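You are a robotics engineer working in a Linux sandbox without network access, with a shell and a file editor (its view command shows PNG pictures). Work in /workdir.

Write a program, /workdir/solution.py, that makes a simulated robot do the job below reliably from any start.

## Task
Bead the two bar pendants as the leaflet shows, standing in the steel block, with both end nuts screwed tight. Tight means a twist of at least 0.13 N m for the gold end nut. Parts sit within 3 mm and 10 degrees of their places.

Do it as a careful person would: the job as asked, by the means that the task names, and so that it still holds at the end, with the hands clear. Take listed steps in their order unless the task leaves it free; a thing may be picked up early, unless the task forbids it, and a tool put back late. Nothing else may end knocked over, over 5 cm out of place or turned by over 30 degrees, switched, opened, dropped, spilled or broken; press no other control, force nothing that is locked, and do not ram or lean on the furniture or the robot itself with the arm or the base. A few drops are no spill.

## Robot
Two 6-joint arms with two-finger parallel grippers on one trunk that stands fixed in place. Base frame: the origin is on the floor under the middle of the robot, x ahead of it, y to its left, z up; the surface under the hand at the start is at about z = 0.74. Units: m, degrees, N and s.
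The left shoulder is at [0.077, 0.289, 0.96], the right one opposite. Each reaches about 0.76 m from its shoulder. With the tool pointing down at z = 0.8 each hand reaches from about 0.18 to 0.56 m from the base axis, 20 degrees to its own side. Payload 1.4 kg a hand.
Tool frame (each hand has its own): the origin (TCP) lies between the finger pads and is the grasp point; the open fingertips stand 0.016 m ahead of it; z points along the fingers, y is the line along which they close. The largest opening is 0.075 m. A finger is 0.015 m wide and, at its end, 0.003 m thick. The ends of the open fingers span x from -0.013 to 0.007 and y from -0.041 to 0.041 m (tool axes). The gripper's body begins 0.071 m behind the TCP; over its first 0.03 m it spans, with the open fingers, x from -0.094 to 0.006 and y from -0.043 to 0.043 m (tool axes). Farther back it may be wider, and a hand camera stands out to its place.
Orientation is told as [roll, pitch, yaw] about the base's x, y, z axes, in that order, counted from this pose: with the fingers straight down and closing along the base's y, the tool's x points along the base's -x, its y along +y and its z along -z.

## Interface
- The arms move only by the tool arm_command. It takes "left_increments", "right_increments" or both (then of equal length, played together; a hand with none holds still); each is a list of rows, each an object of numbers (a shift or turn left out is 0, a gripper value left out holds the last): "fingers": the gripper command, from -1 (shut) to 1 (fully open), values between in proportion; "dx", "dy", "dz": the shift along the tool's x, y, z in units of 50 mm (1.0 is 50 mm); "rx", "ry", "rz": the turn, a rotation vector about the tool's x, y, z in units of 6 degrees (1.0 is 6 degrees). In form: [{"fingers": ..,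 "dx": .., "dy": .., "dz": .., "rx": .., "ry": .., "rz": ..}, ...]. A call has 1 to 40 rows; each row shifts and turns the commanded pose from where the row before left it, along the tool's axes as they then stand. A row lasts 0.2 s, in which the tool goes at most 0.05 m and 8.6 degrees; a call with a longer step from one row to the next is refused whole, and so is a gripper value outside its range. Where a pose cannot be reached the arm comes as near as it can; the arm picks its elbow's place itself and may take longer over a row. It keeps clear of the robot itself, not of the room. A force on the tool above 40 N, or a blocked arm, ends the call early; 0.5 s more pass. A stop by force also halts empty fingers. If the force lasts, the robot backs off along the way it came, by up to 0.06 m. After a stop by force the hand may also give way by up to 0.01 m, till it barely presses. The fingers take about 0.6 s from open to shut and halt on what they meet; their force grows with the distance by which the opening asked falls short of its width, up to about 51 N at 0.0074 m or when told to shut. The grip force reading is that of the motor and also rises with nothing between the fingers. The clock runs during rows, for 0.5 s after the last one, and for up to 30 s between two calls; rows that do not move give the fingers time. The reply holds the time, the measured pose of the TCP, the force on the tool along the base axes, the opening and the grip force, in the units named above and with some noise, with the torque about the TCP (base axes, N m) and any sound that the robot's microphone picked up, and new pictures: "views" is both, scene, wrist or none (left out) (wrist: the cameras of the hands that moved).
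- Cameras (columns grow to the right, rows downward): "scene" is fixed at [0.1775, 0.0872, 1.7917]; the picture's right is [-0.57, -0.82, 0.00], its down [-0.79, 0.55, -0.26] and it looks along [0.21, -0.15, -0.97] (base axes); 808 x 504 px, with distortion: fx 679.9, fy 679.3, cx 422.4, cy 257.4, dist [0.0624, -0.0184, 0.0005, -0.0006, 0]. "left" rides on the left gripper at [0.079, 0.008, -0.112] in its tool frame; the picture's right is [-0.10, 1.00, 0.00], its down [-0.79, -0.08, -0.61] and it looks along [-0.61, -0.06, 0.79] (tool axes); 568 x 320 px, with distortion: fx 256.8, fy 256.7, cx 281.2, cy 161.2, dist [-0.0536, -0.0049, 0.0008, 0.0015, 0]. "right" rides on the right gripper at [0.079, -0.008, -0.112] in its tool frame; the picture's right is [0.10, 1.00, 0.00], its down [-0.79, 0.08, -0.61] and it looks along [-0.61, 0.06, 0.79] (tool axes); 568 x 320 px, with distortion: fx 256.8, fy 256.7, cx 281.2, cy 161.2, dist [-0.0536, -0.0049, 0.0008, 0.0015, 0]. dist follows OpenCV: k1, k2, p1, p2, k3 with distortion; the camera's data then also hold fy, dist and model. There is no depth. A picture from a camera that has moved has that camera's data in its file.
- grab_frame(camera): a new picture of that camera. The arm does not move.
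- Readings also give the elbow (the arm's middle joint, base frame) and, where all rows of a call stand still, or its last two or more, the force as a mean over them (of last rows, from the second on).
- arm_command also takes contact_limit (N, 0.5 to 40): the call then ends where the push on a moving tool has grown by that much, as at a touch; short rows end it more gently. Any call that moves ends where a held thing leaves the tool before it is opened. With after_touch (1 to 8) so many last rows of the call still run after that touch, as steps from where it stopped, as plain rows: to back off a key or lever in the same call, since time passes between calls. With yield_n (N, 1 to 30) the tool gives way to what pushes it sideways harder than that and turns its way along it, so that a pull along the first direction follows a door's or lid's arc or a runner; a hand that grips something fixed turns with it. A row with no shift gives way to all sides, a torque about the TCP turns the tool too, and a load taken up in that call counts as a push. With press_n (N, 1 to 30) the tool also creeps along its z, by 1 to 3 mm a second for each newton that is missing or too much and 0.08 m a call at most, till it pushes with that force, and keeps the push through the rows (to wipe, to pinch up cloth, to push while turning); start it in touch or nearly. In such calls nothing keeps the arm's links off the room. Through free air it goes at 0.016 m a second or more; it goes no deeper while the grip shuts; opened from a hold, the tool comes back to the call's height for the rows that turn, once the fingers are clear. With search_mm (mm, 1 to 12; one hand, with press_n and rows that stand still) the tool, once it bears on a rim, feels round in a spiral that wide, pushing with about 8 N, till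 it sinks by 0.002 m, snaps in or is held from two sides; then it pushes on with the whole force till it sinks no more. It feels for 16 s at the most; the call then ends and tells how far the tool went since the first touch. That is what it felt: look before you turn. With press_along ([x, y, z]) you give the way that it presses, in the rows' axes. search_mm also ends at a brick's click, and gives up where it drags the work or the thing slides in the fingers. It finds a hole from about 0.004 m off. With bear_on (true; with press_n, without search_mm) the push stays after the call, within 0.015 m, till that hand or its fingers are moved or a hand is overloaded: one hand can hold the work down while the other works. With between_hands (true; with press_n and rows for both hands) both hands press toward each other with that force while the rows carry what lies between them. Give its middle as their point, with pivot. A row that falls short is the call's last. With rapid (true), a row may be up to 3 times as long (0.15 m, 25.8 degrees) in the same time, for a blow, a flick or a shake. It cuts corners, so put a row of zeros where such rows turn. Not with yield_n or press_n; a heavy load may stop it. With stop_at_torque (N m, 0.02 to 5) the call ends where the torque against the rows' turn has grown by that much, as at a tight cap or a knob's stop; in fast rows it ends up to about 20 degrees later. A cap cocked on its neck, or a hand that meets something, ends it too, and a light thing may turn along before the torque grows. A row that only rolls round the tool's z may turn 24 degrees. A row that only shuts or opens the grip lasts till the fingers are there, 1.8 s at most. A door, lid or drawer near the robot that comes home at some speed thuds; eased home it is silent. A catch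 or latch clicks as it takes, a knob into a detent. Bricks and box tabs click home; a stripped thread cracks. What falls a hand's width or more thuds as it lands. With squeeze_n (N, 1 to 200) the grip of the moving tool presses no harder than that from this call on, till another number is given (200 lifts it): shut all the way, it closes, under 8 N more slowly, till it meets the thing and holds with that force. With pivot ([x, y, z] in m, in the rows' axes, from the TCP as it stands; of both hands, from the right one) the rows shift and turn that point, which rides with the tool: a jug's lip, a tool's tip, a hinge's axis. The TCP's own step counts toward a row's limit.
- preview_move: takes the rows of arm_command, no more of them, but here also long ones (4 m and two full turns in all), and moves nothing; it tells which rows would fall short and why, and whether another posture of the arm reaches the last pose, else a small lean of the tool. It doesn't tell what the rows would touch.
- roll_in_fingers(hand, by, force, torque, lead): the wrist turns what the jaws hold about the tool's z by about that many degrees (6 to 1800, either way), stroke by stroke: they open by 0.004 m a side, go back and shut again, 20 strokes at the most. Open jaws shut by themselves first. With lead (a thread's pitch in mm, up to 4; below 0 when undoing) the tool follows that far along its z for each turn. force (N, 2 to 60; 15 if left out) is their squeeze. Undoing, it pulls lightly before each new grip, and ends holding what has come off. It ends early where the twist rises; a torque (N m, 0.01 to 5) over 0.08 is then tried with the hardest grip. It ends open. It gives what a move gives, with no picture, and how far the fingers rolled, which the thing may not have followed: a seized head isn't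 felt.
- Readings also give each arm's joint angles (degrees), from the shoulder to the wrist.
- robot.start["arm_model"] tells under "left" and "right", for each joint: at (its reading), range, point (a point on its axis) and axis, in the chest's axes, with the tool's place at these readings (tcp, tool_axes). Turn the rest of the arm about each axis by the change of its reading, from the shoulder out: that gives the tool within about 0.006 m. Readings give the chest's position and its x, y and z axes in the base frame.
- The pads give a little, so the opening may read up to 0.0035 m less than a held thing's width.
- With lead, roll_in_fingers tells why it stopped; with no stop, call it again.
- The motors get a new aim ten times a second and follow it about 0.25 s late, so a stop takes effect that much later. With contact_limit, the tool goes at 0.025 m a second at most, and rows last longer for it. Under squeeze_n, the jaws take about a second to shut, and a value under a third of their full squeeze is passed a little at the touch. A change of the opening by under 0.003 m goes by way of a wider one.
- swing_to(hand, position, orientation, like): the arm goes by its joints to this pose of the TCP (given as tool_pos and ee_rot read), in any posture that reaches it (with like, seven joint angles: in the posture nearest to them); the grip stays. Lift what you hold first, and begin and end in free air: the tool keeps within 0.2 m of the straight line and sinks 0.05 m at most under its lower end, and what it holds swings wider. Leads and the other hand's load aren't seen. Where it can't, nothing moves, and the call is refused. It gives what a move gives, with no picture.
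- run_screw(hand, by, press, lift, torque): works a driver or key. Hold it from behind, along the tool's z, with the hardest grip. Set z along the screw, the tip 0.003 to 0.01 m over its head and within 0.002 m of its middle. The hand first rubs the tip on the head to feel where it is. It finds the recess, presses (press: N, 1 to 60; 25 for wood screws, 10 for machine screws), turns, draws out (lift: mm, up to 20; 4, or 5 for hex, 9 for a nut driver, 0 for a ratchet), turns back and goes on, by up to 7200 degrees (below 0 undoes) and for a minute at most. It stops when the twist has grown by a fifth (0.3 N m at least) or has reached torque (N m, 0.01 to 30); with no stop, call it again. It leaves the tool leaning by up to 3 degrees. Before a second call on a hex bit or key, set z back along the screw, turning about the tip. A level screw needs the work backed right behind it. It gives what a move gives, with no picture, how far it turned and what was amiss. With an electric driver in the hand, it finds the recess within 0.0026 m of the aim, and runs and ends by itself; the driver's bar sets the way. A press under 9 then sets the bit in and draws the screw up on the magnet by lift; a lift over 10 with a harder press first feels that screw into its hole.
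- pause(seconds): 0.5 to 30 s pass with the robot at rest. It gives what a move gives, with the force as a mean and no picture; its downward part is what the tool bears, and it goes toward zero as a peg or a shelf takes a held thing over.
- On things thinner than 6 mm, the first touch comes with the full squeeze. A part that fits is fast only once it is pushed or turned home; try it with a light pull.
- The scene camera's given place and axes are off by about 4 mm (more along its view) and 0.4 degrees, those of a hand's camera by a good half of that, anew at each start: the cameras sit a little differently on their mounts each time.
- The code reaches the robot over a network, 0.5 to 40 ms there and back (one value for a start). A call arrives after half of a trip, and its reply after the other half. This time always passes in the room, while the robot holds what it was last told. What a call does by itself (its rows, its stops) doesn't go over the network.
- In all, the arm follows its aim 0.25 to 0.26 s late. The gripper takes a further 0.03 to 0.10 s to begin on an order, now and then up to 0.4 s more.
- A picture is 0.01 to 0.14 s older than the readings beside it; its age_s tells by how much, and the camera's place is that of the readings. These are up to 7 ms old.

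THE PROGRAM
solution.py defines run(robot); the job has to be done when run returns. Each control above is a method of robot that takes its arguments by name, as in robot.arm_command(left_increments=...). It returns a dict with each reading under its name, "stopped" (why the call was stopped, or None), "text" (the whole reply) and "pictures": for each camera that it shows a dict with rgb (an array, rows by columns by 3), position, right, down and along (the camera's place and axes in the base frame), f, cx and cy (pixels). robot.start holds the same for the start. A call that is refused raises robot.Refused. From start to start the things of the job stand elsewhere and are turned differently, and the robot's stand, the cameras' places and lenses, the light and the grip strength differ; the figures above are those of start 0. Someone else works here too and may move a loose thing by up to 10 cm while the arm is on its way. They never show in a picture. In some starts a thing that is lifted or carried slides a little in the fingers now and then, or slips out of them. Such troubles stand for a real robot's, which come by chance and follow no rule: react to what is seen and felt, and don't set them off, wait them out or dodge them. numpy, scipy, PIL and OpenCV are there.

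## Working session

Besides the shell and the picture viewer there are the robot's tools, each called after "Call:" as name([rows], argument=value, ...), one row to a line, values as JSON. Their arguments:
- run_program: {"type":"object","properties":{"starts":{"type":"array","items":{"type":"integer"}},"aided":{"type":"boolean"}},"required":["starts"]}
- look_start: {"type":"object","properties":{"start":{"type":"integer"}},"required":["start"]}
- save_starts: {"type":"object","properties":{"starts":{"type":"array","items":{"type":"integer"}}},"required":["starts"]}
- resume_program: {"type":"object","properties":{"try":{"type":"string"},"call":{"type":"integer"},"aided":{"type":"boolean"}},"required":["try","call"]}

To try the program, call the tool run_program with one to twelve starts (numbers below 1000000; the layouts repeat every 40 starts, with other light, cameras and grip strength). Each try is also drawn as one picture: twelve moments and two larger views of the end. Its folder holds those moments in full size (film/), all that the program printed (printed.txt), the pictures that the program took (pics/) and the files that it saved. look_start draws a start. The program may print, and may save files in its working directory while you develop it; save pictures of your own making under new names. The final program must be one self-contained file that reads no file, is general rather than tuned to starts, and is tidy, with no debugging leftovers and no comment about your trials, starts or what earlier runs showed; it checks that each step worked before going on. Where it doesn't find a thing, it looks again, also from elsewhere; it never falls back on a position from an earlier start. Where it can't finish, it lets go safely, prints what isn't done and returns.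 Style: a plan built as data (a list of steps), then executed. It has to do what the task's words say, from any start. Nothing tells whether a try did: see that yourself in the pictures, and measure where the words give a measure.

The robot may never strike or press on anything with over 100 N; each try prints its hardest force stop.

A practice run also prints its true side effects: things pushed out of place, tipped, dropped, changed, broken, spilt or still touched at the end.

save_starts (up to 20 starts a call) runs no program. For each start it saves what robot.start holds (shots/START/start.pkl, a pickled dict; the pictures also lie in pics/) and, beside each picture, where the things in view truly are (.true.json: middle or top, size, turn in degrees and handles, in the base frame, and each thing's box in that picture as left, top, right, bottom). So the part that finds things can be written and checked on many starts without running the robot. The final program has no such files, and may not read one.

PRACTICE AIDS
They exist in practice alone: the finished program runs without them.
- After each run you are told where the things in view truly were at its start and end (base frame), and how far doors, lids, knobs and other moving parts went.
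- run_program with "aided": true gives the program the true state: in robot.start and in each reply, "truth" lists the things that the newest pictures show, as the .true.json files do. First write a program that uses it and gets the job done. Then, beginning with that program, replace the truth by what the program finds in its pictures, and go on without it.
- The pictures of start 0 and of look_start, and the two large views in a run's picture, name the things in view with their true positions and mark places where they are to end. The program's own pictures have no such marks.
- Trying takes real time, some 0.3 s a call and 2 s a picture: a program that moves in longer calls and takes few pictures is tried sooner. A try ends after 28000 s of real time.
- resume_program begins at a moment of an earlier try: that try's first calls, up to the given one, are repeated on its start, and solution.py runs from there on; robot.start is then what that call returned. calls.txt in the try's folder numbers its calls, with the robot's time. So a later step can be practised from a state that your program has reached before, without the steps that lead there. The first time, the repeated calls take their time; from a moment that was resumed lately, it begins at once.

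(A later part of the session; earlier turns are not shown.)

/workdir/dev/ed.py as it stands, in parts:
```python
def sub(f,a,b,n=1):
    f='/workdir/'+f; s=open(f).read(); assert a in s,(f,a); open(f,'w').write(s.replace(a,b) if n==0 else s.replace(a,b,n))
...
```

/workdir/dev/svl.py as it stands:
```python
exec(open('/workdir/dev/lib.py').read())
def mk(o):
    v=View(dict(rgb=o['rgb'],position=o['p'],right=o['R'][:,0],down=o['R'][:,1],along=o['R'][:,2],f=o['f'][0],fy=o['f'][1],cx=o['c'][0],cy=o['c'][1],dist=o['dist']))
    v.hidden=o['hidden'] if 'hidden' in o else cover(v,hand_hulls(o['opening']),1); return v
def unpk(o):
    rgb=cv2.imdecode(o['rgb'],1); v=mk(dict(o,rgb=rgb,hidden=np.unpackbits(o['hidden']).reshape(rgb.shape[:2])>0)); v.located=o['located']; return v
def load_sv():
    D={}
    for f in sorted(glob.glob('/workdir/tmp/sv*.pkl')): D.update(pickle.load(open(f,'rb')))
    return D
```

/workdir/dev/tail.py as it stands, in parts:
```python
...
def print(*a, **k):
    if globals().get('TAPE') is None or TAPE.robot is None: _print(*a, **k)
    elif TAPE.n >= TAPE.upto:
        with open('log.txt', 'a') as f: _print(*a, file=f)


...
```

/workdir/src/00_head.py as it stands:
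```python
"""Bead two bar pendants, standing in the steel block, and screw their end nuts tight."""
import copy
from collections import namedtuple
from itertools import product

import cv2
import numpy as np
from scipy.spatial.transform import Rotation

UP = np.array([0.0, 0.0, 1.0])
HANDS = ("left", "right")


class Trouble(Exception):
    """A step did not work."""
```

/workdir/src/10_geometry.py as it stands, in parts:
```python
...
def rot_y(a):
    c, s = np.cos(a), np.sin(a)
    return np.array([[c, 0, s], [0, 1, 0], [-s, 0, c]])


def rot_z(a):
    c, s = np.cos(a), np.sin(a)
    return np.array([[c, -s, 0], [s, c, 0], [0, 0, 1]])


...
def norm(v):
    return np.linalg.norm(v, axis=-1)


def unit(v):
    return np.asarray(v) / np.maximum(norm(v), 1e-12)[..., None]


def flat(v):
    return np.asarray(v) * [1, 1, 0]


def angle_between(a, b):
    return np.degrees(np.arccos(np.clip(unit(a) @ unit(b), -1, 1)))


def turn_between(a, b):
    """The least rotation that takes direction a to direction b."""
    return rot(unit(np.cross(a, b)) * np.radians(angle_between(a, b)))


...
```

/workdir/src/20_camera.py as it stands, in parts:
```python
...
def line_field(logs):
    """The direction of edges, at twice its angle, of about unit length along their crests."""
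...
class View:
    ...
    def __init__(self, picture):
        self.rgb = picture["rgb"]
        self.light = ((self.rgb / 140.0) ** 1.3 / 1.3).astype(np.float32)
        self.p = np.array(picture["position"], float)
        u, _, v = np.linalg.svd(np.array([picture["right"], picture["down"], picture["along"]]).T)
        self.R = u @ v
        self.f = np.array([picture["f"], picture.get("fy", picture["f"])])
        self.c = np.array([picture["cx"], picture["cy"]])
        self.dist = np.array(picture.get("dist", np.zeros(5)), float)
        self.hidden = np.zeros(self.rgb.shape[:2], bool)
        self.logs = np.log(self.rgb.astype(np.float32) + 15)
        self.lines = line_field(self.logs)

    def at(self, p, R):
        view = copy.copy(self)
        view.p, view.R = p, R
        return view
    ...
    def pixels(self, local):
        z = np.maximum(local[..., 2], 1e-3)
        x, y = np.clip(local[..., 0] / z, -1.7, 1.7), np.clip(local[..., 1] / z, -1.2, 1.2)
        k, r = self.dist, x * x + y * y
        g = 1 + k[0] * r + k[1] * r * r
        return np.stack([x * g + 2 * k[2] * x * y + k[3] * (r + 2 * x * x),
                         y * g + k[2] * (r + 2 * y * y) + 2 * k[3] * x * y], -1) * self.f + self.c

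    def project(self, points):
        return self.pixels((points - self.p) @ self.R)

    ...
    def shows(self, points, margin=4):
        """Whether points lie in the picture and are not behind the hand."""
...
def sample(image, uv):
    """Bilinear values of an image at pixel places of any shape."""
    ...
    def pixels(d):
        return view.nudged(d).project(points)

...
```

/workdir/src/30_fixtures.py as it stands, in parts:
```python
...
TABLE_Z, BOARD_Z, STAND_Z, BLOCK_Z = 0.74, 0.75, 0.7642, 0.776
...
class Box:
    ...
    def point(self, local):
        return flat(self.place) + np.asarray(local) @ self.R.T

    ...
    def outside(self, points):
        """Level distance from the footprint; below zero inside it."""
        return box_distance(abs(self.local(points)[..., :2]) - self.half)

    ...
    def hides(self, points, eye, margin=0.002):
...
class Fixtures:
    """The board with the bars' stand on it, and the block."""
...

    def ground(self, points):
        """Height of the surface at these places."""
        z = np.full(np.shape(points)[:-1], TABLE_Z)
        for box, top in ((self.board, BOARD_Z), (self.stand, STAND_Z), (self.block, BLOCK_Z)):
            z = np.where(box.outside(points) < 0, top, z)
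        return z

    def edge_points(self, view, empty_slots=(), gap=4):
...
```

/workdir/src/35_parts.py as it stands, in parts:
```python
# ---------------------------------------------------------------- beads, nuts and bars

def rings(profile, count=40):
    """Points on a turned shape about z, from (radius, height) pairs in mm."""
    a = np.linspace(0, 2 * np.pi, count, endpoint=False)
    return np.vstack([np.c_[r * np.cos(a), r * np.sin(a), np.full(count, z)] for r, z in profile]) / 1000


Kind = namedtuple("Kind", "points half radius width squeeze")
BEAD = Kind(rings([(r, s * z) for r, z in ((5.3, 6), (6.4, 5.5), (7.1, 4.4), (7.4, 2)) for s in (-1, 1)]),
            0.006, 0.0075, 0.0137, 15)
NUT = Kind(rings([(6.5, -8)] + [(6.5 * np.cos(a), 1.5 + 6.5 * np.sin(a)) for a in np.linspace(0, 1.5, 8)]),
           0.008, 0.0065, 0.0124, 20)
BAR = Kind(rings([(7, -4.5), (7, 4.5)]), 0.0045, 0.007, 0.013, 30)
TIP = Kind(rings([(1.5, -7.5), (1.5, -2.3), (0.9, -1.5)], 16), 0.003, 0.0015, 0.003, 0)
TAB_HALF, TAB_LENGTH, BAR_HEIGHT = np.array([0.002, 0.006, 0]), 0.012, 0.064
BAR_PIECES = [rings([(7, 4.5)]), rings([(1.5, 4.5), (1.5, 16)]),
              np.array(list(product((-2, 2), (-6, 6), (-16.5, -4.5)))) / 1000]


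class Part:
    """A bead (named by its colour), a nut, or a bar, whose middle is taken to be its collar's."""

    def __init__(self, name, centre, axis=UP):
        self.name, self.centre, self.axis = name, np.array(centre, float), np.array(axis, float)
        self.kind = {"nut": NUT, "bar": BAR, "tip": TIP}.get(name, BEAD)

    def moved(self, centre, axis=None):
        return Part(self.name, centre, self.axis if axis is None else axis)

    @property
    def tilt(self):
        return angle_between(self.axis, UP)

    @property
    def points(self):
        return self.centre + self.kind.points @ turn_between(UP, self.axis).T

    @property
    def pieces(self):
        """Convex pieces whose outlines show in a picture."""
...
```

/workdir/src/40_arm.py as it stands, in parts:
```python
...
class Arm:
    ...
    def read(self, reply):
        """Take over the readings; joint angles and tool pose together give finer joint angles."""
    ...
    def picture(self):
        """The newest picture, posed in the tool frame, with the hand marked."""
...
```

```bash
cd /workdir; cp -r src tmp/src_old; cat dev/ed.py; python3 - <<'E'
exec(open('dev/ed.py').read())
sub('src/00_head.py',"from collections import namedtuple","from collections import namedtuple")
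sub('src/00_head.py',"from scipy.spatial","from scipy.optimize import linear_sum_assignment\nfrom scipy.spatial")
f='src/30_fixtures.py'
sub(f,'''    def ground(self, points):
        """Height of the surface at these places."""
        z = np.full(np.shape(points)[:-1], TABLE_Z)
        for box, top in ((self.board, BOARD_Z), (self.stand, STAND_Z), (self.block, BLOCK_Z)):
            z = np.where(box.outside(points) < 0, top, z)
        return z
''','''    def ground(self, points):
        """Height of the surface on which a part at these places rests."""
        z = np.full(np.shape(points)[:-1], TABLE_Z)
        for box in (self.board, self.stand, self.block):
            z = np.where(box.outside(points) < 0.0035, box.top, z)
        return z
''')
open('src/35_parts.py','w').write('''# ---------------------------------------------------------------- beads, nuts and bars

def rings(profile, count=40):
    """Points on a turned shape about z, from (radius, height) pairs in mm."""
    a = np.linspace(0, 2 * np.pi, count, endpoint=False)
    return np.vstack([np.c_[r * np.cos(a), r * np.sin(a), np.full(count, z)] for r, z in profile]) / 1000


def skin(profile):
    """Rows of point, normal, area and zone on a turned shape, from (radius, height, zone) in mm."""
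    rows = []
    for (r0, z0, zone), (r1, z1, _) in zip(profile, profile[1:]):
        length = np.hypot(r1 - r0, z1 - z0)
        n = max(1, round(length / 0.7))
        for t in (np.arange(n) + 0.5) / n:
            radius = r0 + t * (r1 - r0)
            count = max(4, int(2 * np.pi * radius))
            rows.append(np.c_[rings([(radius, z0 + t * (z1 - z0))], count),
                              unit(rings([(z1 - z0, r0 - r1)], count)),
                              np.tile([length * radius / n / count, zone], (count, 1))])
    return np.vstack(rows)


SIDE, FACE, LINER, BORE = range(4)
DOME = [(6.5 * np.cos(a), 1.5 + 6.5 * np.sin(a)) for a in np.linspace(0, 1.5, 8)]
Kind = namedtuple("Kind", "points half width squeeze skin")
BEAD = Kind(rings([(r, s * z) for r, z in ((5.3, 6), (6.4, 5.5), (7.1, 4.4), (7.4, 2)) for s in (-1, 1)]),
            0.006, 0.0137, 15,
            skin([(0, -6, BORE), (2.1, -6, LINER), (3.4, -6, FACE), (5.8, -6, SIDE), (6.7, -5.2, SIDE),
                  (7.2, -3, SIDE), (7.4, 0, SIDE), (7.2, 3, SIDE), (6.7, 5.2, SIDE), (5.8, 6, FACE),
                  (3.4, 6, LINER), (2.1, 6, BORE), (0, 6, BORE)]))
NUT = Kind(rings([(6.5, -8)] + DOME), 0.008, 0.0124, 20,
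           skin([(0, -8, BORE), (2.1, -8, FACE), (6.3, -8, SIDE), (6.5, -7.6, SIDE)]
                + [(r, z, SIDE) for r, z in DOME]))
BAR = Kind(rings([(7, -4.5), (7, 4.5)]), 0.0045, 0.013, 30, None)
TIP = Kind(rings([(1.5, -7.5), (1.5, -2.3), (0.9, -1.5)], 16), 0.003, 0.003, 0, None)
TAB_HALF, TAB_LENGTH, BAR_HEIGHT = np.array([0.002, 0.006, 0]), 0.012, 0.064
BAR_PIECES = [rings([(7, 4.5)]), rings([(1.5, 4.5), (1.5, 16)]),
              np.array(list(product((-2, 2), (-6, 6), (-16.5, -4.5)))) / 1000]
RESTING_TILTS = (0, 90, 129)


class Part:
    """A bead (named by its colour), a nut, or a bar, whose middle is taken to be its collar's."""

    def __init__(self, name, centre, axis=UP):
        self.name, self.centre, self.axis = name, np.array(centre, float), np.array(axis, float)
        self.kind = {"nut": NUT, "bar": BAR, "tip": TIP}.get(name, BEAD)
        self.inspected = False

    def moved(self, centre, axis=None):
        return Part(self.name, centre, self.axis if axis is None else axis)

    def resting(self, floor, tilt=0, azimuth=0):
        """The part at its place, at rest on a floor with its axis tilted toward an azimuth."""
        part = self.moved(self.centre, rot_z(np.radians(azimuth)) @ rot_y(np.radians(tilt)) @ UP)
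        return part.moved(flat(self.centre) + (floor + part.depth) * UP)

    @property
    def tilt(self):
        return angle_between(self.axis, UP)

    @property
    def points(self):
        return self.centre + self.kind.points @ turn_between(UP, self.axis).T

    @property
    def pieces(self):
        """Convex pieces whose outlines show in a picture."""
        more = BAR_PIECES if self.kind is BAR else []
        return [self.points] + [self.centre + piece @ turn_between(UP, self.axis).T for piece in more]

    @property
    def depth(self):
        """How far its lowest point is below its middle."""
        return self.centre[2] - np.vstack(self.pieces)[:, 2].min()

    def balls(self):
        """Balls (x, y, z, radius) that take up its room."""
        balls = [np.r_[self.centre, 0.008]]
        if self.kind is BAR:
            balls += [np.r_[self.centre + h * self.axis, 0.004] for h in np.arange(0.008, 0.06, 0.005)]
        return balls


def silhouette(view, points, gap=1.5):
    """Evenly spaced points on the outline of a convex shape, and its directions in the picture."""
    uv = view.project(points)
    loop = cv2.convexHull(uv.astype(np.float32), returnPoints=False)[:, 0]
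    loop = np.r_[loop, loop[0]]
    run = np.r_[0, np.cumsum(norm(np.diff(uv[loop], axis=0)))]
    at = np.linspace(0, run[-1], max(12, int(run[-1] / gap)), endpoint=False)
    line = np.array([np.interp(at, run, c) for c in points[loop].T]).T
    uv = view.project(line)
    return line, unit(np.roll(uv, -1, 0) - np.roll(uv, 1, 0))


def circle(centre, axis, radius, count=16):
    return centre + rings([(1000 * radius, 0)], count) @ turn_between(UP, axis).T


def line_support(lines, uv, along):
    """How well the edges at pixel places run along given directions, from -1 to 1."""
    found, (x, y) = sample(lines, uv), np.moveaxis(along, -1, 0)
    return found[..., 0] * (x * x - y * y) + found[..., 1] * 2 * x * y


def likeness(view, part, shifts):
    """How well a picture shows a part's outline and bore, at each of many shifts from its place."""
    line, along = map(np.vstack, zip(*(silhouette(view, piece) for piece in part.pieces)))
    places = line + shifts[:, None]
    seen = view.shows(places)
    support = line_support(view.lines, view.project(places), along)
    score = (support * seen).sum(1) / (0.7 * seen.sum(1) + 0.3 * len(line))
    facing = part.axis @ unit(view.p - part.centre)
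    if part.kind is BEAD and abs(facing) > (0.3 if part.tilt < 15 else 0.6):
        end = part.centre + np.sign(facing) * BEAD.half * part.axis
        bore, liner, face = (sample(view.logs, view.project(circle(end, part.axis, r) + shifts[:, None])).mean(2)
                             for r in (0.0011, 0.0029, 0.0045))
        score += (0.25 * np.tanh((liner - bore) / 0.15).mean(1)
                  + 0.15 * np.tanh((liner - face) / 0.15).mean(1)) * view.shows(end + shifts)
    return score


def level_ways(view, place):
    """Level shifts that move a place by one unit across the line of sight."""
    ray = unit(place - view.p)
    ahead = unit(flat(ray))
    return np.array([ahead / max(-ray[2], 0.25), np.cross(UP, ahead)])


def search(view, part, spans, ways=None):
    """The part, shifted within spans along two ways to where it best fits a picture; and its likeness."""
    ways = level_ways(view, part.centre) if ways is None else ways
    best = np.zeros(2)
    for reach, step in ((spans, 0.0005), ((0.0005, 0.0005), 0.000125)):
        grid = best + np.array(list(product(*(np.arange(-r, r + 1e-6, step) for r in reach))))
        score = likeness(view, part, grid @ ways) - 0.04 * norm(grid / spans) ** 2
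        best = grid[score.argmax()]
    return part.moved(part.centre + best @ ways), score.max()


def shading_misfit(view, part):
    """What is left of a part's picture when each zone is given a colour, shaded by its normals."""
    rows, turn = part.kind.skin, turn_between(UP, part.axis).T
    points, normals = part.centre + rows[:, :3] @ turn, rows[:, 3:6] @ turn
    facing = normals @ unit(view.p - part.centre)
    weight = np.sqrt(np.where((facing > 0.25) & view.shows(points), facing * rows[:, 6], 1e-9))[:, None]
    terms = np.c_[normals, rows[:, 7:] == np.arange(4)] * weight
    seen = sample(view.matt, view.project(points)) * weight
    left = seen - terms @ np.linalg.lstsq(terms, seen, rcond=1e-3)[0]
    return (left ** 2).sum() / (weight ** 2).sum()


def resting_fits(views, part, floor):
    """(score, part) for each way in which a bead or a nut can rest, upright first."""
    ways = [(0, 0)] + list(product(RESTING_TILTS[1:], range(0, 360, 15)))
    fits = []
    for tilt, azimuth in ways:
        found = [search(view, part.resting(floor, tilt, azimuth), (0.004, 0.004)) for view in views]
        scores = [score - 0.4 * np.log(shading_misfit(view, seen) + 0.001)
                  for view, (seen, score) in zip(views, found)]
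        fits.append((np.mean(scores), found[0][0].moved(np.mean([seen.centre for seen, _ in found], 0))))
    return fits
''')
sub('src/20_camera.py',"        self.lines = line_field(self.logs)\n","""        self.lines = line_field(self.logs)
        round_patch = cv2.getStructuringElement(cv2.MORPH_ELLIPSE, (5, 5))
        self.matt = np.minimum(self.logs, cv2.morphologyEx(self.logs, cv2.MORPH_OPEN, round_patch) + 0.2)
        self.grey = None
""")
open('src/37_survey.py','w').write('''# ---------------------------------------------------------------- finding the loose parts

# Against the grey board: logs of red over green, of blue over green, and of brightness.
COLOURS = {"red": (0.44, -0.05, -0.24), "green": (-0.16, -0.2, -0.32), "blue": (-0.03, 0.29, -0.23),
           "yellow": (0.13, -0.51, -0.09), "white": (0.01, -0.03, 0.3), "black": (0.09, -0.07, -0.45),
           "pink": (0.38, 0.12, 0.03), "purple": (0.16, 0.27, -0.11), "nut": (0.11, -0.25, 0.07)}
SURVEY_HALF = np.array([0.27, 0.48])
NEAREST_X = 0.15


def worth(view, fixtures, places):
    """How much a picture tells about places: near ones count more, hidden and far ones not at all."""
    seen = view.shows(places, 8)
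    for box in (fixtures.block, fixtures.stand):
        seen &= ~box.hides(places, view.p)
    weight = np.minimum(0.2 / norm(places - view.p), 1.2) ** 3
    return weight * seen * (weight > 0.05)


def board_grey(view, fixtures):
    """The board's colour in a picture, or None if too little of it shows."""
    grid = product(np.linspace(-0.1, 0.1, 15), np.linspace(-0.3, 0.3, 41), [BOARD_Z])
    spots = fixtures.board.point(np.array(list(grid)))
    spots = spots[worth(view, fixtures, spots) > 0]
    return np.median(sample(view.logs, view.project(spots)), 0) if len(spots) > 20 else None


def colour_at(view, centre):
    ray = unit(centre - view.p)
    disc = np.vstack([circle(centre, ray, radius, count)
                      for radius, count in ((0.0015, 6), (0.003, 12), (0.0042, 16), (0.0053, 20))])
    red, green, blue = np.median(sample(view.logs, view.project(disc)), 0) - view.grey
    return np.array([red - green, blue - green, (red + green + blue) / 3])


def colour_misfit(colour, name):
    usual = np.array(COLOURS[name])
    return (((colour - usual) / ([0.04, 0.04, 0.15] + abs(usual) * [0.15, 0.15, 0])) ** 2).sum()


def has_colour(view, part):
    """Whether a part shows in its own colour, and in no other that fits much better."""
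    colour = colour_at(view, part.centre)
    misfit = colour_misfit(colour, part.name)
    log("colour", part.name, colour, round(misfit, 1), min((round(colour_misfit(colour, n), 1), n) for n in COLOURS))
    return misfit < min(colour_misfit(colour, name) for name in COLOURS) + 8


def round_support(view, centres, radius=0.0072):
    """How well a picture shows the outline of a ball at each of many places."""
    local = (centres - view.p) @ view.R
    across = unit(np.cross(local, [0, 1, 0]))
    middle = view.pixels(local)
    u, v = ((view.pixels(local + radius * way) - middle)[:, None] for way in (across, unit(np.cross(local, across))))
    a = np.linspace(0, 2 * np.pi, 20, endpoint=False)[:, None]
    lines = cv2.GaussianBlur(view.lines * ~view.hidden[..., None], (0, 0), 0.7)
    return line_support(lines, middle[:, None] + np.cos(a) * u + np.sin(a) * v,
                        unit(np.cos(a) * v - np.sin(a) * u)).mean(1)


def round_places(views, fixtures, count=22):
    """The places where the pictures best agree on something round and of a bead's size."""
    x, y = np.meshgrid(*(np.arange(-half, half, 0.0015) for half in SURVEY_HALF), indexing="ij")
    grid = fixtures.board.point(np.dstack([x, y, 0 * x]))
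    grid[..., 2] = fixtures.ground(grid) + 0.0065
    total, weights = np.zeros_like(x), np.zeros_like(x)
    for view in views:
        weight, support = worth(view, fixtures, grid), np.zeros_like(x)
        support[weight > 0] = round_support(view, grid[weight > 0])
        total += weight * cv2.dilate(support, np.ones((3, 3)))
        weights += weight
    score = total / (weights + 0.15) * (grid[..., 0] > NEAREST_X) * (fixtures.stand.outside(grid) > 0.004)
    peaks = (score >= cv2.dilate(score, np.ones((13, 13)))) & (score > 0.08)
    return grid[peaks][np.argsort(-score[peaks])[:count]]


def sighting(views, fixtures, place):
    """The likeness, middle and colour of the bead or nut that best fits all pictures near a place."""
    weights = np.array([worth(view, fixtures, place) for view in views])
    views, weights = [view for view, weight in zip(views, weights) if weight], weights[weights > 0]
    if not views:
        return 0, place, np.zeros(3)
    steps = np.arange(-0.007, 0.0071, 0.001)
    shifts, floor, fits = np.array(list(product(steps, steps, [0]))), float(fixtures.ground(place)), []
    for name in ("bead", "nut"):
        part = Part(name, place).resting(floor)
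        maps = [likeness(view, part, shifts).reshape(len(steps), -1) for view in views]
        score = sum(w * (0.3 * m + 0.7 * cv2.dilate(m, np.ones((3, 3)))) for w, m in zip(weights, maps))
        fits.append((score.max() / (weights.sum() + 0.03), part.centre + shifts[score.argmax()]))
    score, centre = max(fits, key=lambda fit: fit[0])
    return score, centre, np.average([colour_at(view, centre) for view in views], 0, weights)


def find_parts(views, fixtures, names):
    """Share the names of the parts that should lie about among the places that show one."""
    sightings = []
    for seen in sorted((sighting(views, fixtures, place) for place in round_places(views, fixtures)),
                       key=lambda seen: -seen[0]):
        if all(norm(flat(seen[1] - other[1])) > 0.011 for other in sightings):
            sightings.append(seen)
    gain = np.array([[10 * min(score, 0.7) - 2 - colour_misfit(colour, name) / 4 for name in names]
                     for score, _, colour in sightings]).reshape(-1, len(names)).clip(0)
    log("survey", *(f"{names[j]}:{sightings[i][0]:.2f}/{gain[i, j]:.1f}" for i, j in zip(*linear_sum_assignment(-gain))))
    return [Part(names[j], sightings[i][1]).resting(float(fixtures.ground(sightings[i][1])))
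            for i, j in zip(*linear_sum_assignment(-gain)) if gain[i, j] > 0]
''')
E
cat > tmp/an.py <<'E'
exec(open('dev/svl.py').read())
import time
D=load_sv(); names='red green white white blue blue black yellow nut nut pink purple'.split()
def log(*a): 
    if a[0]=='survey': print('   ',*sorted(a[1:],key=lambda t:float(t.split('/')[1]))[:4])
for s,r in D.items():
    V=[unpk(o) for o in r['views']]; F=Fixtures(r['board'],r['block']); g=None
    for v in V: g=v.grey=board_grey(v,F) if board_grey(v,F) is not None else g
    t0=time.time(); P=find_parts(V,F,names); err=[]
    for n,c,t,y in r['truth']:
        e=min([norm(flat(p.centre-c))*1e3 for p in P if p.name==n]+[999])
        if e>2.2: err.append('%s%d:%.0f'%(n,t,e))
    print(s,len(P),'%.1fs'%(time.time()-t0),err)
E
python3 tmp/an.py
```

```text
def sub(f,a,b,n=1):
    f='/workdir/'+f; s=open(f).read(); assert a in s,(f,a); open(f,'w').write(s.replace(a,b) if n==0 else s.replace(a,b,n))
def span(f,a,b,new):
    """replace from the start of a up to (not including) b; b=None: to the end"""
    f='/workdir/'+f; s=open(f).read(); i=s.index(a); j=len(s) if b is None else s.index(b,i+1); open(f,'w').write(s[:i]+new+s[j:])
    white:0.50/3.0 white:0.58/3.2 nut:0.65/4.5 black:0.81/4.6
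42 12 6.6s []
    white:0.44/2.4 white:0.54/3.0 nut:0.61/4.0 nut:0.65/4.4
46 12 6.3s []
    white:0.45/2.5 nut:0.57/3.6 blue:0.64/4.1 white:0.65/4.4
62 12 5.6s []
    white:0.36/1.4 nut:0.54/3.4 green:0.58/3.7 nut:0.60/3.9
100 12 5.3s []
    white:0.63/4.2 nut:0.63/4.3 white:0.65/4.5 nut:0.67/4.6
103 12 5.2s []
    nut:0.33/1.3 white:0.45/2.5 white:0.51/3.0 nut:0.66/4.6
105 12 5.6s []
    blue:0.54/3.3 blue:0.54/3.3 nut:0.56/3.6 white:0.62/4.0
107 12 6.2s []
    white:0.41/2.0 green:0.58/3.6 nut:0.60/4.0 black:0.71/4.4
108 12 6.1s []
    white:0.26/0.5 nut:0.35/1.3 green:0.38/1.5 white:0.44/2.3
111 12 5.9s ['white0:6', 'nut90:10', 'nut0:8']
    white:0.39/1.9 white:0.48/2.8 nut:0.50/3.0 nut:0.63/4.2
117 12 5.3s []
    blue:0.54/3.3 white:0.60/3.9 white:0.65/4.2 nut:0.62/4.2
87 12 5.2s []
    white:0.50/2.8 nut:0.51/3.0 white:0.59/3.7 nut:0.64/4.3
91 12 5.2s []
    white:0.45/2.1 white:0.42/2.1 nut:0.61/4.1 red:0.86/4.7
94 12 5.7s []
    white:0.27/0.3 nut:0.36/1.6 white:0.50/2.9 nut:0.64/4.3
95 12 6.3s []
    nut:0.40/1.6 white:0.51/3.0 nut:0.54/3.3 white:0.60/3.7
96 12 6.1s ['nut0:3']
```

```bash
cd /workdir && wc -l src/* dev/*.py && cat src/00_head.py src/10_geometry.py src/20_camera.py
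```

```text
    16 src/00_head.py
   137 src/10_geometry.py
   190 src/20_camera.py
   200 src/30_fixtures.py
   164 src/35_parts.py
   105 src/37_survey.py
   384 src/40_arm.py
    91 src/50_space.py
   147 src/55_choices.py
   338 src/60_job.py
    20 src/90_plan.py
    21 dev/bias.py
     9 dev/build.py
    23 dev/ds.py
     5 dev/ed.py
    15 dev/fits.py
    45 dev/lib.py
    35 dev/poses.py
    12 dev/strip.py
    32 dev/sv.py
    10 dev/svl.py
    77 dev/tail.py
  2076 total
"""Bead two bar pendants, standing in the steel block, and screw their end nuts tight."""
import copy
from collections import namedtuple
from itertools import product

import cv2
import numpy as np
from scipy.optimize import linear_sum_assignment
from scipy.spatial.transform import Rotation

UP = np.array([0.0, 0.0, 1.0])
HANDS = ("left", "right")


class Trouble(Exception):
    """A step did not work."""
# ---------------------------------------------------------------- geometry

DOWN = np.diag([-1.0, 1.0, -1.0])


def rot_x(a):
    c, s = np.cos(a), np.sin(a)
    return np.array([[1, 0, 0], [0, c, -s], [0, s, c]])


def rot_y(a):
    c, s = np.cos(a), np.sin(a)
    return np.array([[c, 0, s], [0, 1, 0], [-s, 0, c]])


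def rot_z(a):
    c, s = np.cos(a), np.sin(a)
    return np.array([[c, -s, 0], [s, c, 0], [0, 0, 1]])


def rot(vector):
    return cv2.Rodrigues(np.array(vector, float))[0]


def rot_vector(matrix):
    return Rotation.from_matrix(matrix).as_rotvec()


def norm(v):
    return np.linalg.norm(v, axis=-1)


def unit(v):
    return np.asarray(v) / np.maximum(norm(v), 1e-12)[..., None]


def flat(v):
    return np.asarray(v) * [1, 1, 0]


def angle_between(a, b):
    return np.degrees(np.arccos(np.clip(unit(a) @ unit(b), -1, 1)))


def turn_between(a, b):
    """The least rotation that takes direction a to direction b."""
    return rot(unit(np.cross(a, b)) * np.radians(angle_between(a, b)))


def attitude(yaw, lean):
    """Tool axes with the camera facing along yaw and the fingers leaning that way (degrees)."""
    return rot_z(np.radians(yaw)) @ rot_y(-np.radians(lean)) @ DOWN


def yaw_and_lean(R):
    yaw = np.arctan2(-R[0, 1], R[1, 1])
    return np.degrees(yaw), np.degrees(np.arctan2(-R[2, 0], -R[2, 2]))


def pose_for(point, place, R):
    """The pose that brings a point of the tool to a place."""
    return place - R @ point, R


def box_distance(beyond):
    """Distance from a box, given how far a point is beyond it along each axis."""
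    return norm(np.maximum(beyond, 0)) + np.minimum(beyond.max(-1), 0)


def between(a, b, t):
    """The pose a fraction t of the way from pose a to pose b."""
    return a[0] + t * (b[0] - a[0]), rot(t * rot_vector(b[1] @ a[1].T)) @ a[1]


# ---------------------------------------------------------------- kinematics

BASE = {"left": np.array([0.06, 0.3, 0.96]), "right": np.array([0.06, -0.3, 0.96])}
SHOULDER = np.array([0.02, 0, 0])
UPPER_ARM = np.array([0, 0, 0.264])
FOREARM = np.array([0.245, 0, 0.06])
WRIST = np.array([0, 0, -0.074])
WRIST_TO_TCP = np.array([0.044, 0, 0.1663])
JOINT_SIGNS = {"left": np.array([-1, 1, 1, 1, 1, 1]), "right": np.array([1, 1, 1, 1, -1, -1])}
JOINT_ZEROS = np.array([0, 0, 90, 90, 90, 0])
JOINT_LOW = np.radians([-140, -88, -70, -178, -88, -118])
JOINT_HIGH = np.radians([140, 118, 85, -2, 88, 118])


def chain(hand, q):
    """Places of shoulder, elbow, forearm's end, wrist and TCP; the wrist's and the tool's axes."""
    turn = rot_z(q[0])
    shoulder = BASE[hand] + turn @ SHOULDER
    elbow = shoulder + turn @ rot_y(q[1]) @ UPPER_ARM
    fore = elbow + turn @ rot_y(q[1] + q[2]) @ FOREARM
    wrist_axes = turn @ rot_y(q[1] + q[2] + q[3])
    wrist = fore + wrist_axes @ WRIST
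    axes = wrist_axes @ rot_x(q[4]) @ rot_z(q[5]) @ DOWN
    return np.array([shoulder, elbow, fore, wrist, wrist + axes @ WRIST_TO_TCP]), wrist_axes, axes


def forward(hand, q):
    points, _, axes = chain(hand, q)
    return points[4], axes


def inverse(hand, pose):
    """Joint angles for a pose; out of reach, the elbow comes out straight, beyond its limit."""
    wrist = pose[0] - pose[1] @ WRIST_TO_TCP - BASE[hand]
    turn = np.arctan2(wrist[1], wrist[0])
    m = rot_z(-turn) @ pose[1] @ DOWN
    pitch = np.arctan2(m[0, 2], m[2, 2])
    end = rot_z(-turn) @ wrist - rot_y(pitch) @ WRIST - SHOULDER
    a, b = norm(UPPER_ARM), norm(FOREARM)
    bend = np.arccos(np.clip((end @ end - a * a - b * b) / (2 * a * b), -1, 1))
    lift = np.arctan2(end[0], end[2]) - np.arctan2(b * np.sin(bend), a + b * np.cos(bend))
    elbow = bend - np.arctan2(FOREARM[0], FOREARM[2])
    return np.array([turn, lift, elbow, pitch - lift - elbow,
                     np.arcsin(np.clip(-m[1, 2], -1, 1)), np.arctan2(m[1, 0], m[1, 1])])


def jacobian(hand, q):
    """Shift and turn of the tool for each joint."""
    points, wrist_axes, axes = chain(hand, q)
    side = wrist_axes[:, 1]
    spins = np.array([UP, side, side, side, wrist_axes[:, 0], -axes[:, 2]])
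    pivots = np.array([BASE[hand], *points[:4], points[3]])
    return np.vstack([np.cross(spins, points[4] - pivots).T, spins.T])


def gravity_load(hand, q):
    """Rough torque of the arm's own weight on joints 2 to 5 (N m)."""
    points, wrist_axes, axes = chain(hand, q)
    centres = np.vstack([(points[:3] + points[1:4]) / 2, points[3] + 0.07 * axes[:, 2]])
    weights = np.array([12.0, 10.0, 8.0, 8.0])
    levers = [weights[i:] @ (centres[i:] - points[i]) for i in range(4)]
    spins = [wrist_axes[:, 1]] * 3 + [wrist_axes[:, 0]]
    return np.array([v[0] * s[1] - v[1] * s[0] for v, s in zip(levers, spins)])
# ---------------------------------------------------------------- pictures

def line_field(logs):
    """The direction of edges, at twice its angle, of about unit length along their crests."""
    image = cv2.GaussianBlur(2 * logs - logs.mean(2, keepdims=True), (0, 0), 0.7)
    gx, gy = (cv2.Sobel(image, cv2.CV_32F, *order) / 8 for order in ((1, 0), (0, 1)))
    xx, yy, xy = (gx * gx).mean(2), (gy * gy).mean(2), (gx * gy).mean(2)
    crest = cv2.dilate(xx + yy, np.ones((3, 3)))
    return np.dstack([yy - xx, -2 * xy]) / (crest + 0.01 ** 2)[..., None]


class View:
    """A picture with its camera's lens and pose."""

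    def __init__(self, picture):
        self.rgb = picture["rgb"]
        self.light = ((self.rgb / 140.0) ** 1.3 / 1.3).astype(np.float32)
        self.p = np.array(picture["position"], float)
        u, _, v = np.linalg.svd(np.array([picture["right"], picture["down"], picture["along"]]).T)
        self.R = u @ v
        self.f = np.array([picture["f"], picture.get("fy", picture["f"])])
        self.c = np.array([picture["cx"], picture["cy"]])
        self.dist = np.array(picture.get("dist", np.zeros(5)), float)
        self.hidden = np.zeros(self.rgb.shape[:2], bool)
        self.logs = np.log(self.rgb.astype(np.float32) + 15)
        self.lines = line_field(self.logs)
        round_patch = cv2.getStructuringElement(cv2.MORPH_ELLIPSE, (5, 5))
        self.matt = np.minimum(self.logs, cv2.morphologyEx(self.logs, cv2.MORPH_OPEN, round_patch) + 0.2)
        self.grey = None

    def at(self, p, R):
        view = copy.copy(self)
        view.p, view.R = p, R
        return view

    def nudged(self, d):
        return self.at(self.p + d[:3], rot(d[3:6]) @ self.R)

    def pixels(self, local):
        z = np.maximum(local[..., 2], 1e-3)
        x, y = np.clip(local[..., 0] / z, -1.7, 1.7), np.clip(local[..., 1] / z, -1.2, 1.2)
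        k, r = self.dist, x * x + y * y
        g = 1 + k[0] * r + k[1] * r * r
        return np.stack([x * g + 2 * k[2] * x * y + k[3] * (r + 2 * x * x),
                         y * g + k[2] * (r + 2 * y * y) + 2 * k[3] * x * y], -1) * self.f + self.c

    def project(self, points):
        return self.pixels((points - self.p) @ self.R)

    def depth(self, points):
        return (points - self.p) @ self.R[:, 2]

    def rays(self, uv):
        uv = np.asarray(uv, float)
        lens = np.array([[self.f[0], 0, self.c[0]], [0, self.f[1], self.c[1]], [0, 0, 1]])
        xy = cv2.undistortPoints(uv.reshape(-1, 1, 2), lens, self.dist).reshape(uv.shape)
        return unit(np.concatenate([xy, np.ones_like(xy[..., :1])], -1)) @ self.R.T

    def on_level(self, uv, z):
        rays = self.rays(uv)
        return self.p + rays * ((z - self.p[2]) / np.minimum(rays[..., 2], -1e-3))[..., None]

    def shows(self, points, margin=4):
        """Whether points lie in the picture and are not behind the hand."""
        uv = self.project(points)
        size = np.array(self.hidden.shape[::-1])
        inside = ((uv > margin) & (uv < size - 1 - margin)).all(-1) & (self.depth(points) > 0.03)
        at = np.clip(uv, 0, size - 1).round().astype(int)
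        return inside & ~self.hidden[at[..., 1], at[..., 0]]


def sample(image, uv):
    """Bilinear values of an image at pixel places of any shape."""
    places = uv.reshape(-1, 2).astype(np.float32)
    n = len(places)
    padded = np.vstack([places, np.zeros((1000 - n % 1000, 2), np.float32)])
    values = cv2.remap(image, padded.reshape(-1, 1000, 2), None, cv2.INTER_LINEAR,
                       borderMode=cv2.BORDER_REPLICATE)
    values = values.reshape(len(padded), -1)
    return values[:n].reshape(*uv.shape[:-1], values.shape[1])


def find_edges(image, uv, along, rise, reach):
    """For each expected edge point: the edge found across it, the normal and a weight.

    rise is 1 where the picture must get brighter along the normal, -1 where darker, else 0.
    """
    normal = along[:, ::-1] * [-1, 1]
    steps = np.arange(-reach - 1.5, reach + 1.6, 0.5)
    line = uv[:, None] + steps[:, None] * normal[:, None]
    profile = sum(sample(image, line + side * along[:, None]) for side in (-1.2, 0, 1.2)) / 3
    slope = profile[:, 4:] + profile[:, 3:-1] - profile[:, 1:-3] - profile[:, :-4]
    steps = steps[2:-2]
    strength = np.sqrt(slope.mean(2) ** 2 + 4 * slope.var(2)) / 3
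    middle = strength[:, 1:-1]
    score = ((middle >= strength[:, 2:]) & (middle > strength[:, :-2])) * np.sqrt(middle)
    score = score * np.exp(-(steps[1:-1] / reach) ** 2) * (rise * slope[:, 1:-1].sum(2).T >= 0).T
    best, rows = score.argmax(1) + 1, np.arange(len(uv))
    a, b, c = (strength[rows, best + i] for i in (-1, 0, 1))
    offset = steps[best] + np.clip(0.25 * (a - c) / np.minimum(a - 2 * b + c, -1e-6), -0.5, 0.5)
    contrast = b / (profile.mean((1, 2)) + 0.1) * (score.max(1) > 0)
    return uv + offset[:, None] * normal, normal, np.clip((contrast - 0.008) / 0.03, 0, 1)


def fit_edges(image, outline, prior, reaches, bias=0.15):
    """Fit a model's parameters, as changes from their expected values, to a picture's edges.

    outline(d) picks the edge points seen at parameters d; it returns a function that gives their
    pixels for any parameters, their directions in the picture, their rise, and the edge that each
    is on. Returns the parameters, the picture's information on them, and which points fit.
    """
    d, held = np.zeros(len(prior)), np.linalg.inv(prior)
    for reach in reaches:
        pixels, along, rise, edge = outline(d)
        if len(edge) < 4:
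            return d, np.zeros_like(prior), np.zeros(len(edge), bool)
        uv = pixels(d)
        found, normal, trust = find_edges(image, uv, along, rise, reach)
        slopes = np.stack([((pixels(d + 1e-5 * e) - uv) * normal).sum(1) / 1e-5
                           for e in np.eye(len(d))], 1)
        miss = ((uv - found) * normal).sum(1) - slopes @ d
        for narrowing in (2.5, 3.5, 5, 7):
            scale = max(0.45, reach / narrowing)
            weight = trust / (1 + ((miss + slopes @ d) / scale) ** 2) ** 2 / 0.4 ** 2
            weight /= 1 + 0.5 * bias ** 2 * np.bincount(edge, weight)[edge]
            information = slopes.T @ (weight[:, None] * slopes)
            d = -np.linalg.solve(information + held, slopes.T @ (weight * miss))
    return d, information, (abs(miss + slopes @ d) < 0.8) & (trust > 0.2)


# ---------------------------------------------------------------- the hand in its own camera

FINGER_OUTER = np.array([[6.6, 3.22, 13], [6.6, 4.49, 6], [6.55, 5.55, 0], [6.56, 6.96, -8],
                         [6.7, 7.67, -12], [6.8, 9.18, -16], [6.8, 14.2, -28],
                         [6.76, 20.06, -42]]) / 1000
FINGER_INNER = np.array([[-49.2, 2.22, -34], [-37, 1.46, -20], [-22.4, 0.45, -4],
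                         [-15.24, 0.08, 4], [-9.8, 0.12, 10]]) / 1000
FINGER_END = np.array([[6.17, 1.0, 15.96], [6.17, 1.6, 15.96]]) / 1000
FINGER_SECTIONS = [(16, -6, 2.6), (-12, -30, 7.7), (-50, -68, 23), (-80, -90, 25)]
MAX_OPENING = 0.0755


def nominal_mount(hand):
    """The camera's pose in the tool frame."""
    s = 1 if hand == "left" else -1
    along = unit([-0.6088, -0.0595 * s, 0.7911])
    down = unit(np.cross(along, [-0.0973 * s, 0.9952, 0]))
    return np.array([0.0796, 0.0078 * s, -0.1122]), np.array([np.cross(down, along), down, along]).T


def hand_hulls(opening):
    """Convex pieces of fingers and gripper body in the tool frame."""
    hulls = [np.array([[x, y, z] for x in (0.007, -0.094) for y in (-0.045, 0.045)
                       for z in (-0.066, -0.105)])]
    for side in (-1, 1):
        rings = [[[x / 1000, side * (opening / 2 + y / 1000), z / 1000]
                  for x in (6.7, far) for y in (0, thick)] for z, far, thick in FINGER_SECTIONS]
        hulls += [np.array(a + b) for a, b in zip(rings, rings[1:])]
    return hulls


def cover(view, hulls, grow):
    """Mask of the pixels that convex pieces cover."""
    mask = np.zeros(view.rgb.shape[:2], np.uint8)
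    for hull in hulls:
        corners = cv2.convexHull((view.project(hull) * 8).round().astype(np.int32))
        cv2.fillConvexPoly(mask, corners, 1, shift=3)
    return cv2.dilate(mask, cv2.getStructuringElement(cv2.MORPH_ELLIPSE, (2 * grow + 1,) * 2)) > 0


def fit_mount(view, opening, prior, reaches):
    """Correct a view, posed in the tool frame, by the outline of the empty fingers."""
    points, ahead, edges = [], [], []
    for side in (-1, 1):
        for line, count in ((FINGER_OUTER, 36), (FINGER_INNER, 24), (FINGER_END, 3)):
            line = (line + [0, opening / 2, 0]) * [1, side, 1]
            run = np.r_[0, np.cumsum(norm(np.diff(line, axis=0)))]
            along = np.array([np.interp(np.linspace(0, run[-1], count), run, c) for c in line.T]).T
            points.append(along)
            ahead.append(along + 1e-4 * unit(np.gradient(along, axis=0)))
            edges.append(np.full(count, len(edges)))
    points, ahead, edges = np.vstack(points), np.vstack(ahead), np.hstack(edges)

    def pixels(d):
        return view.nudged(d).project(points)

    def outline(d):
        return pixels, unit(view.nudged(d).project(ahead) - pixels(d)), 0, edges

    return fit_edges(view.light, outline, prior, reaches)
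```

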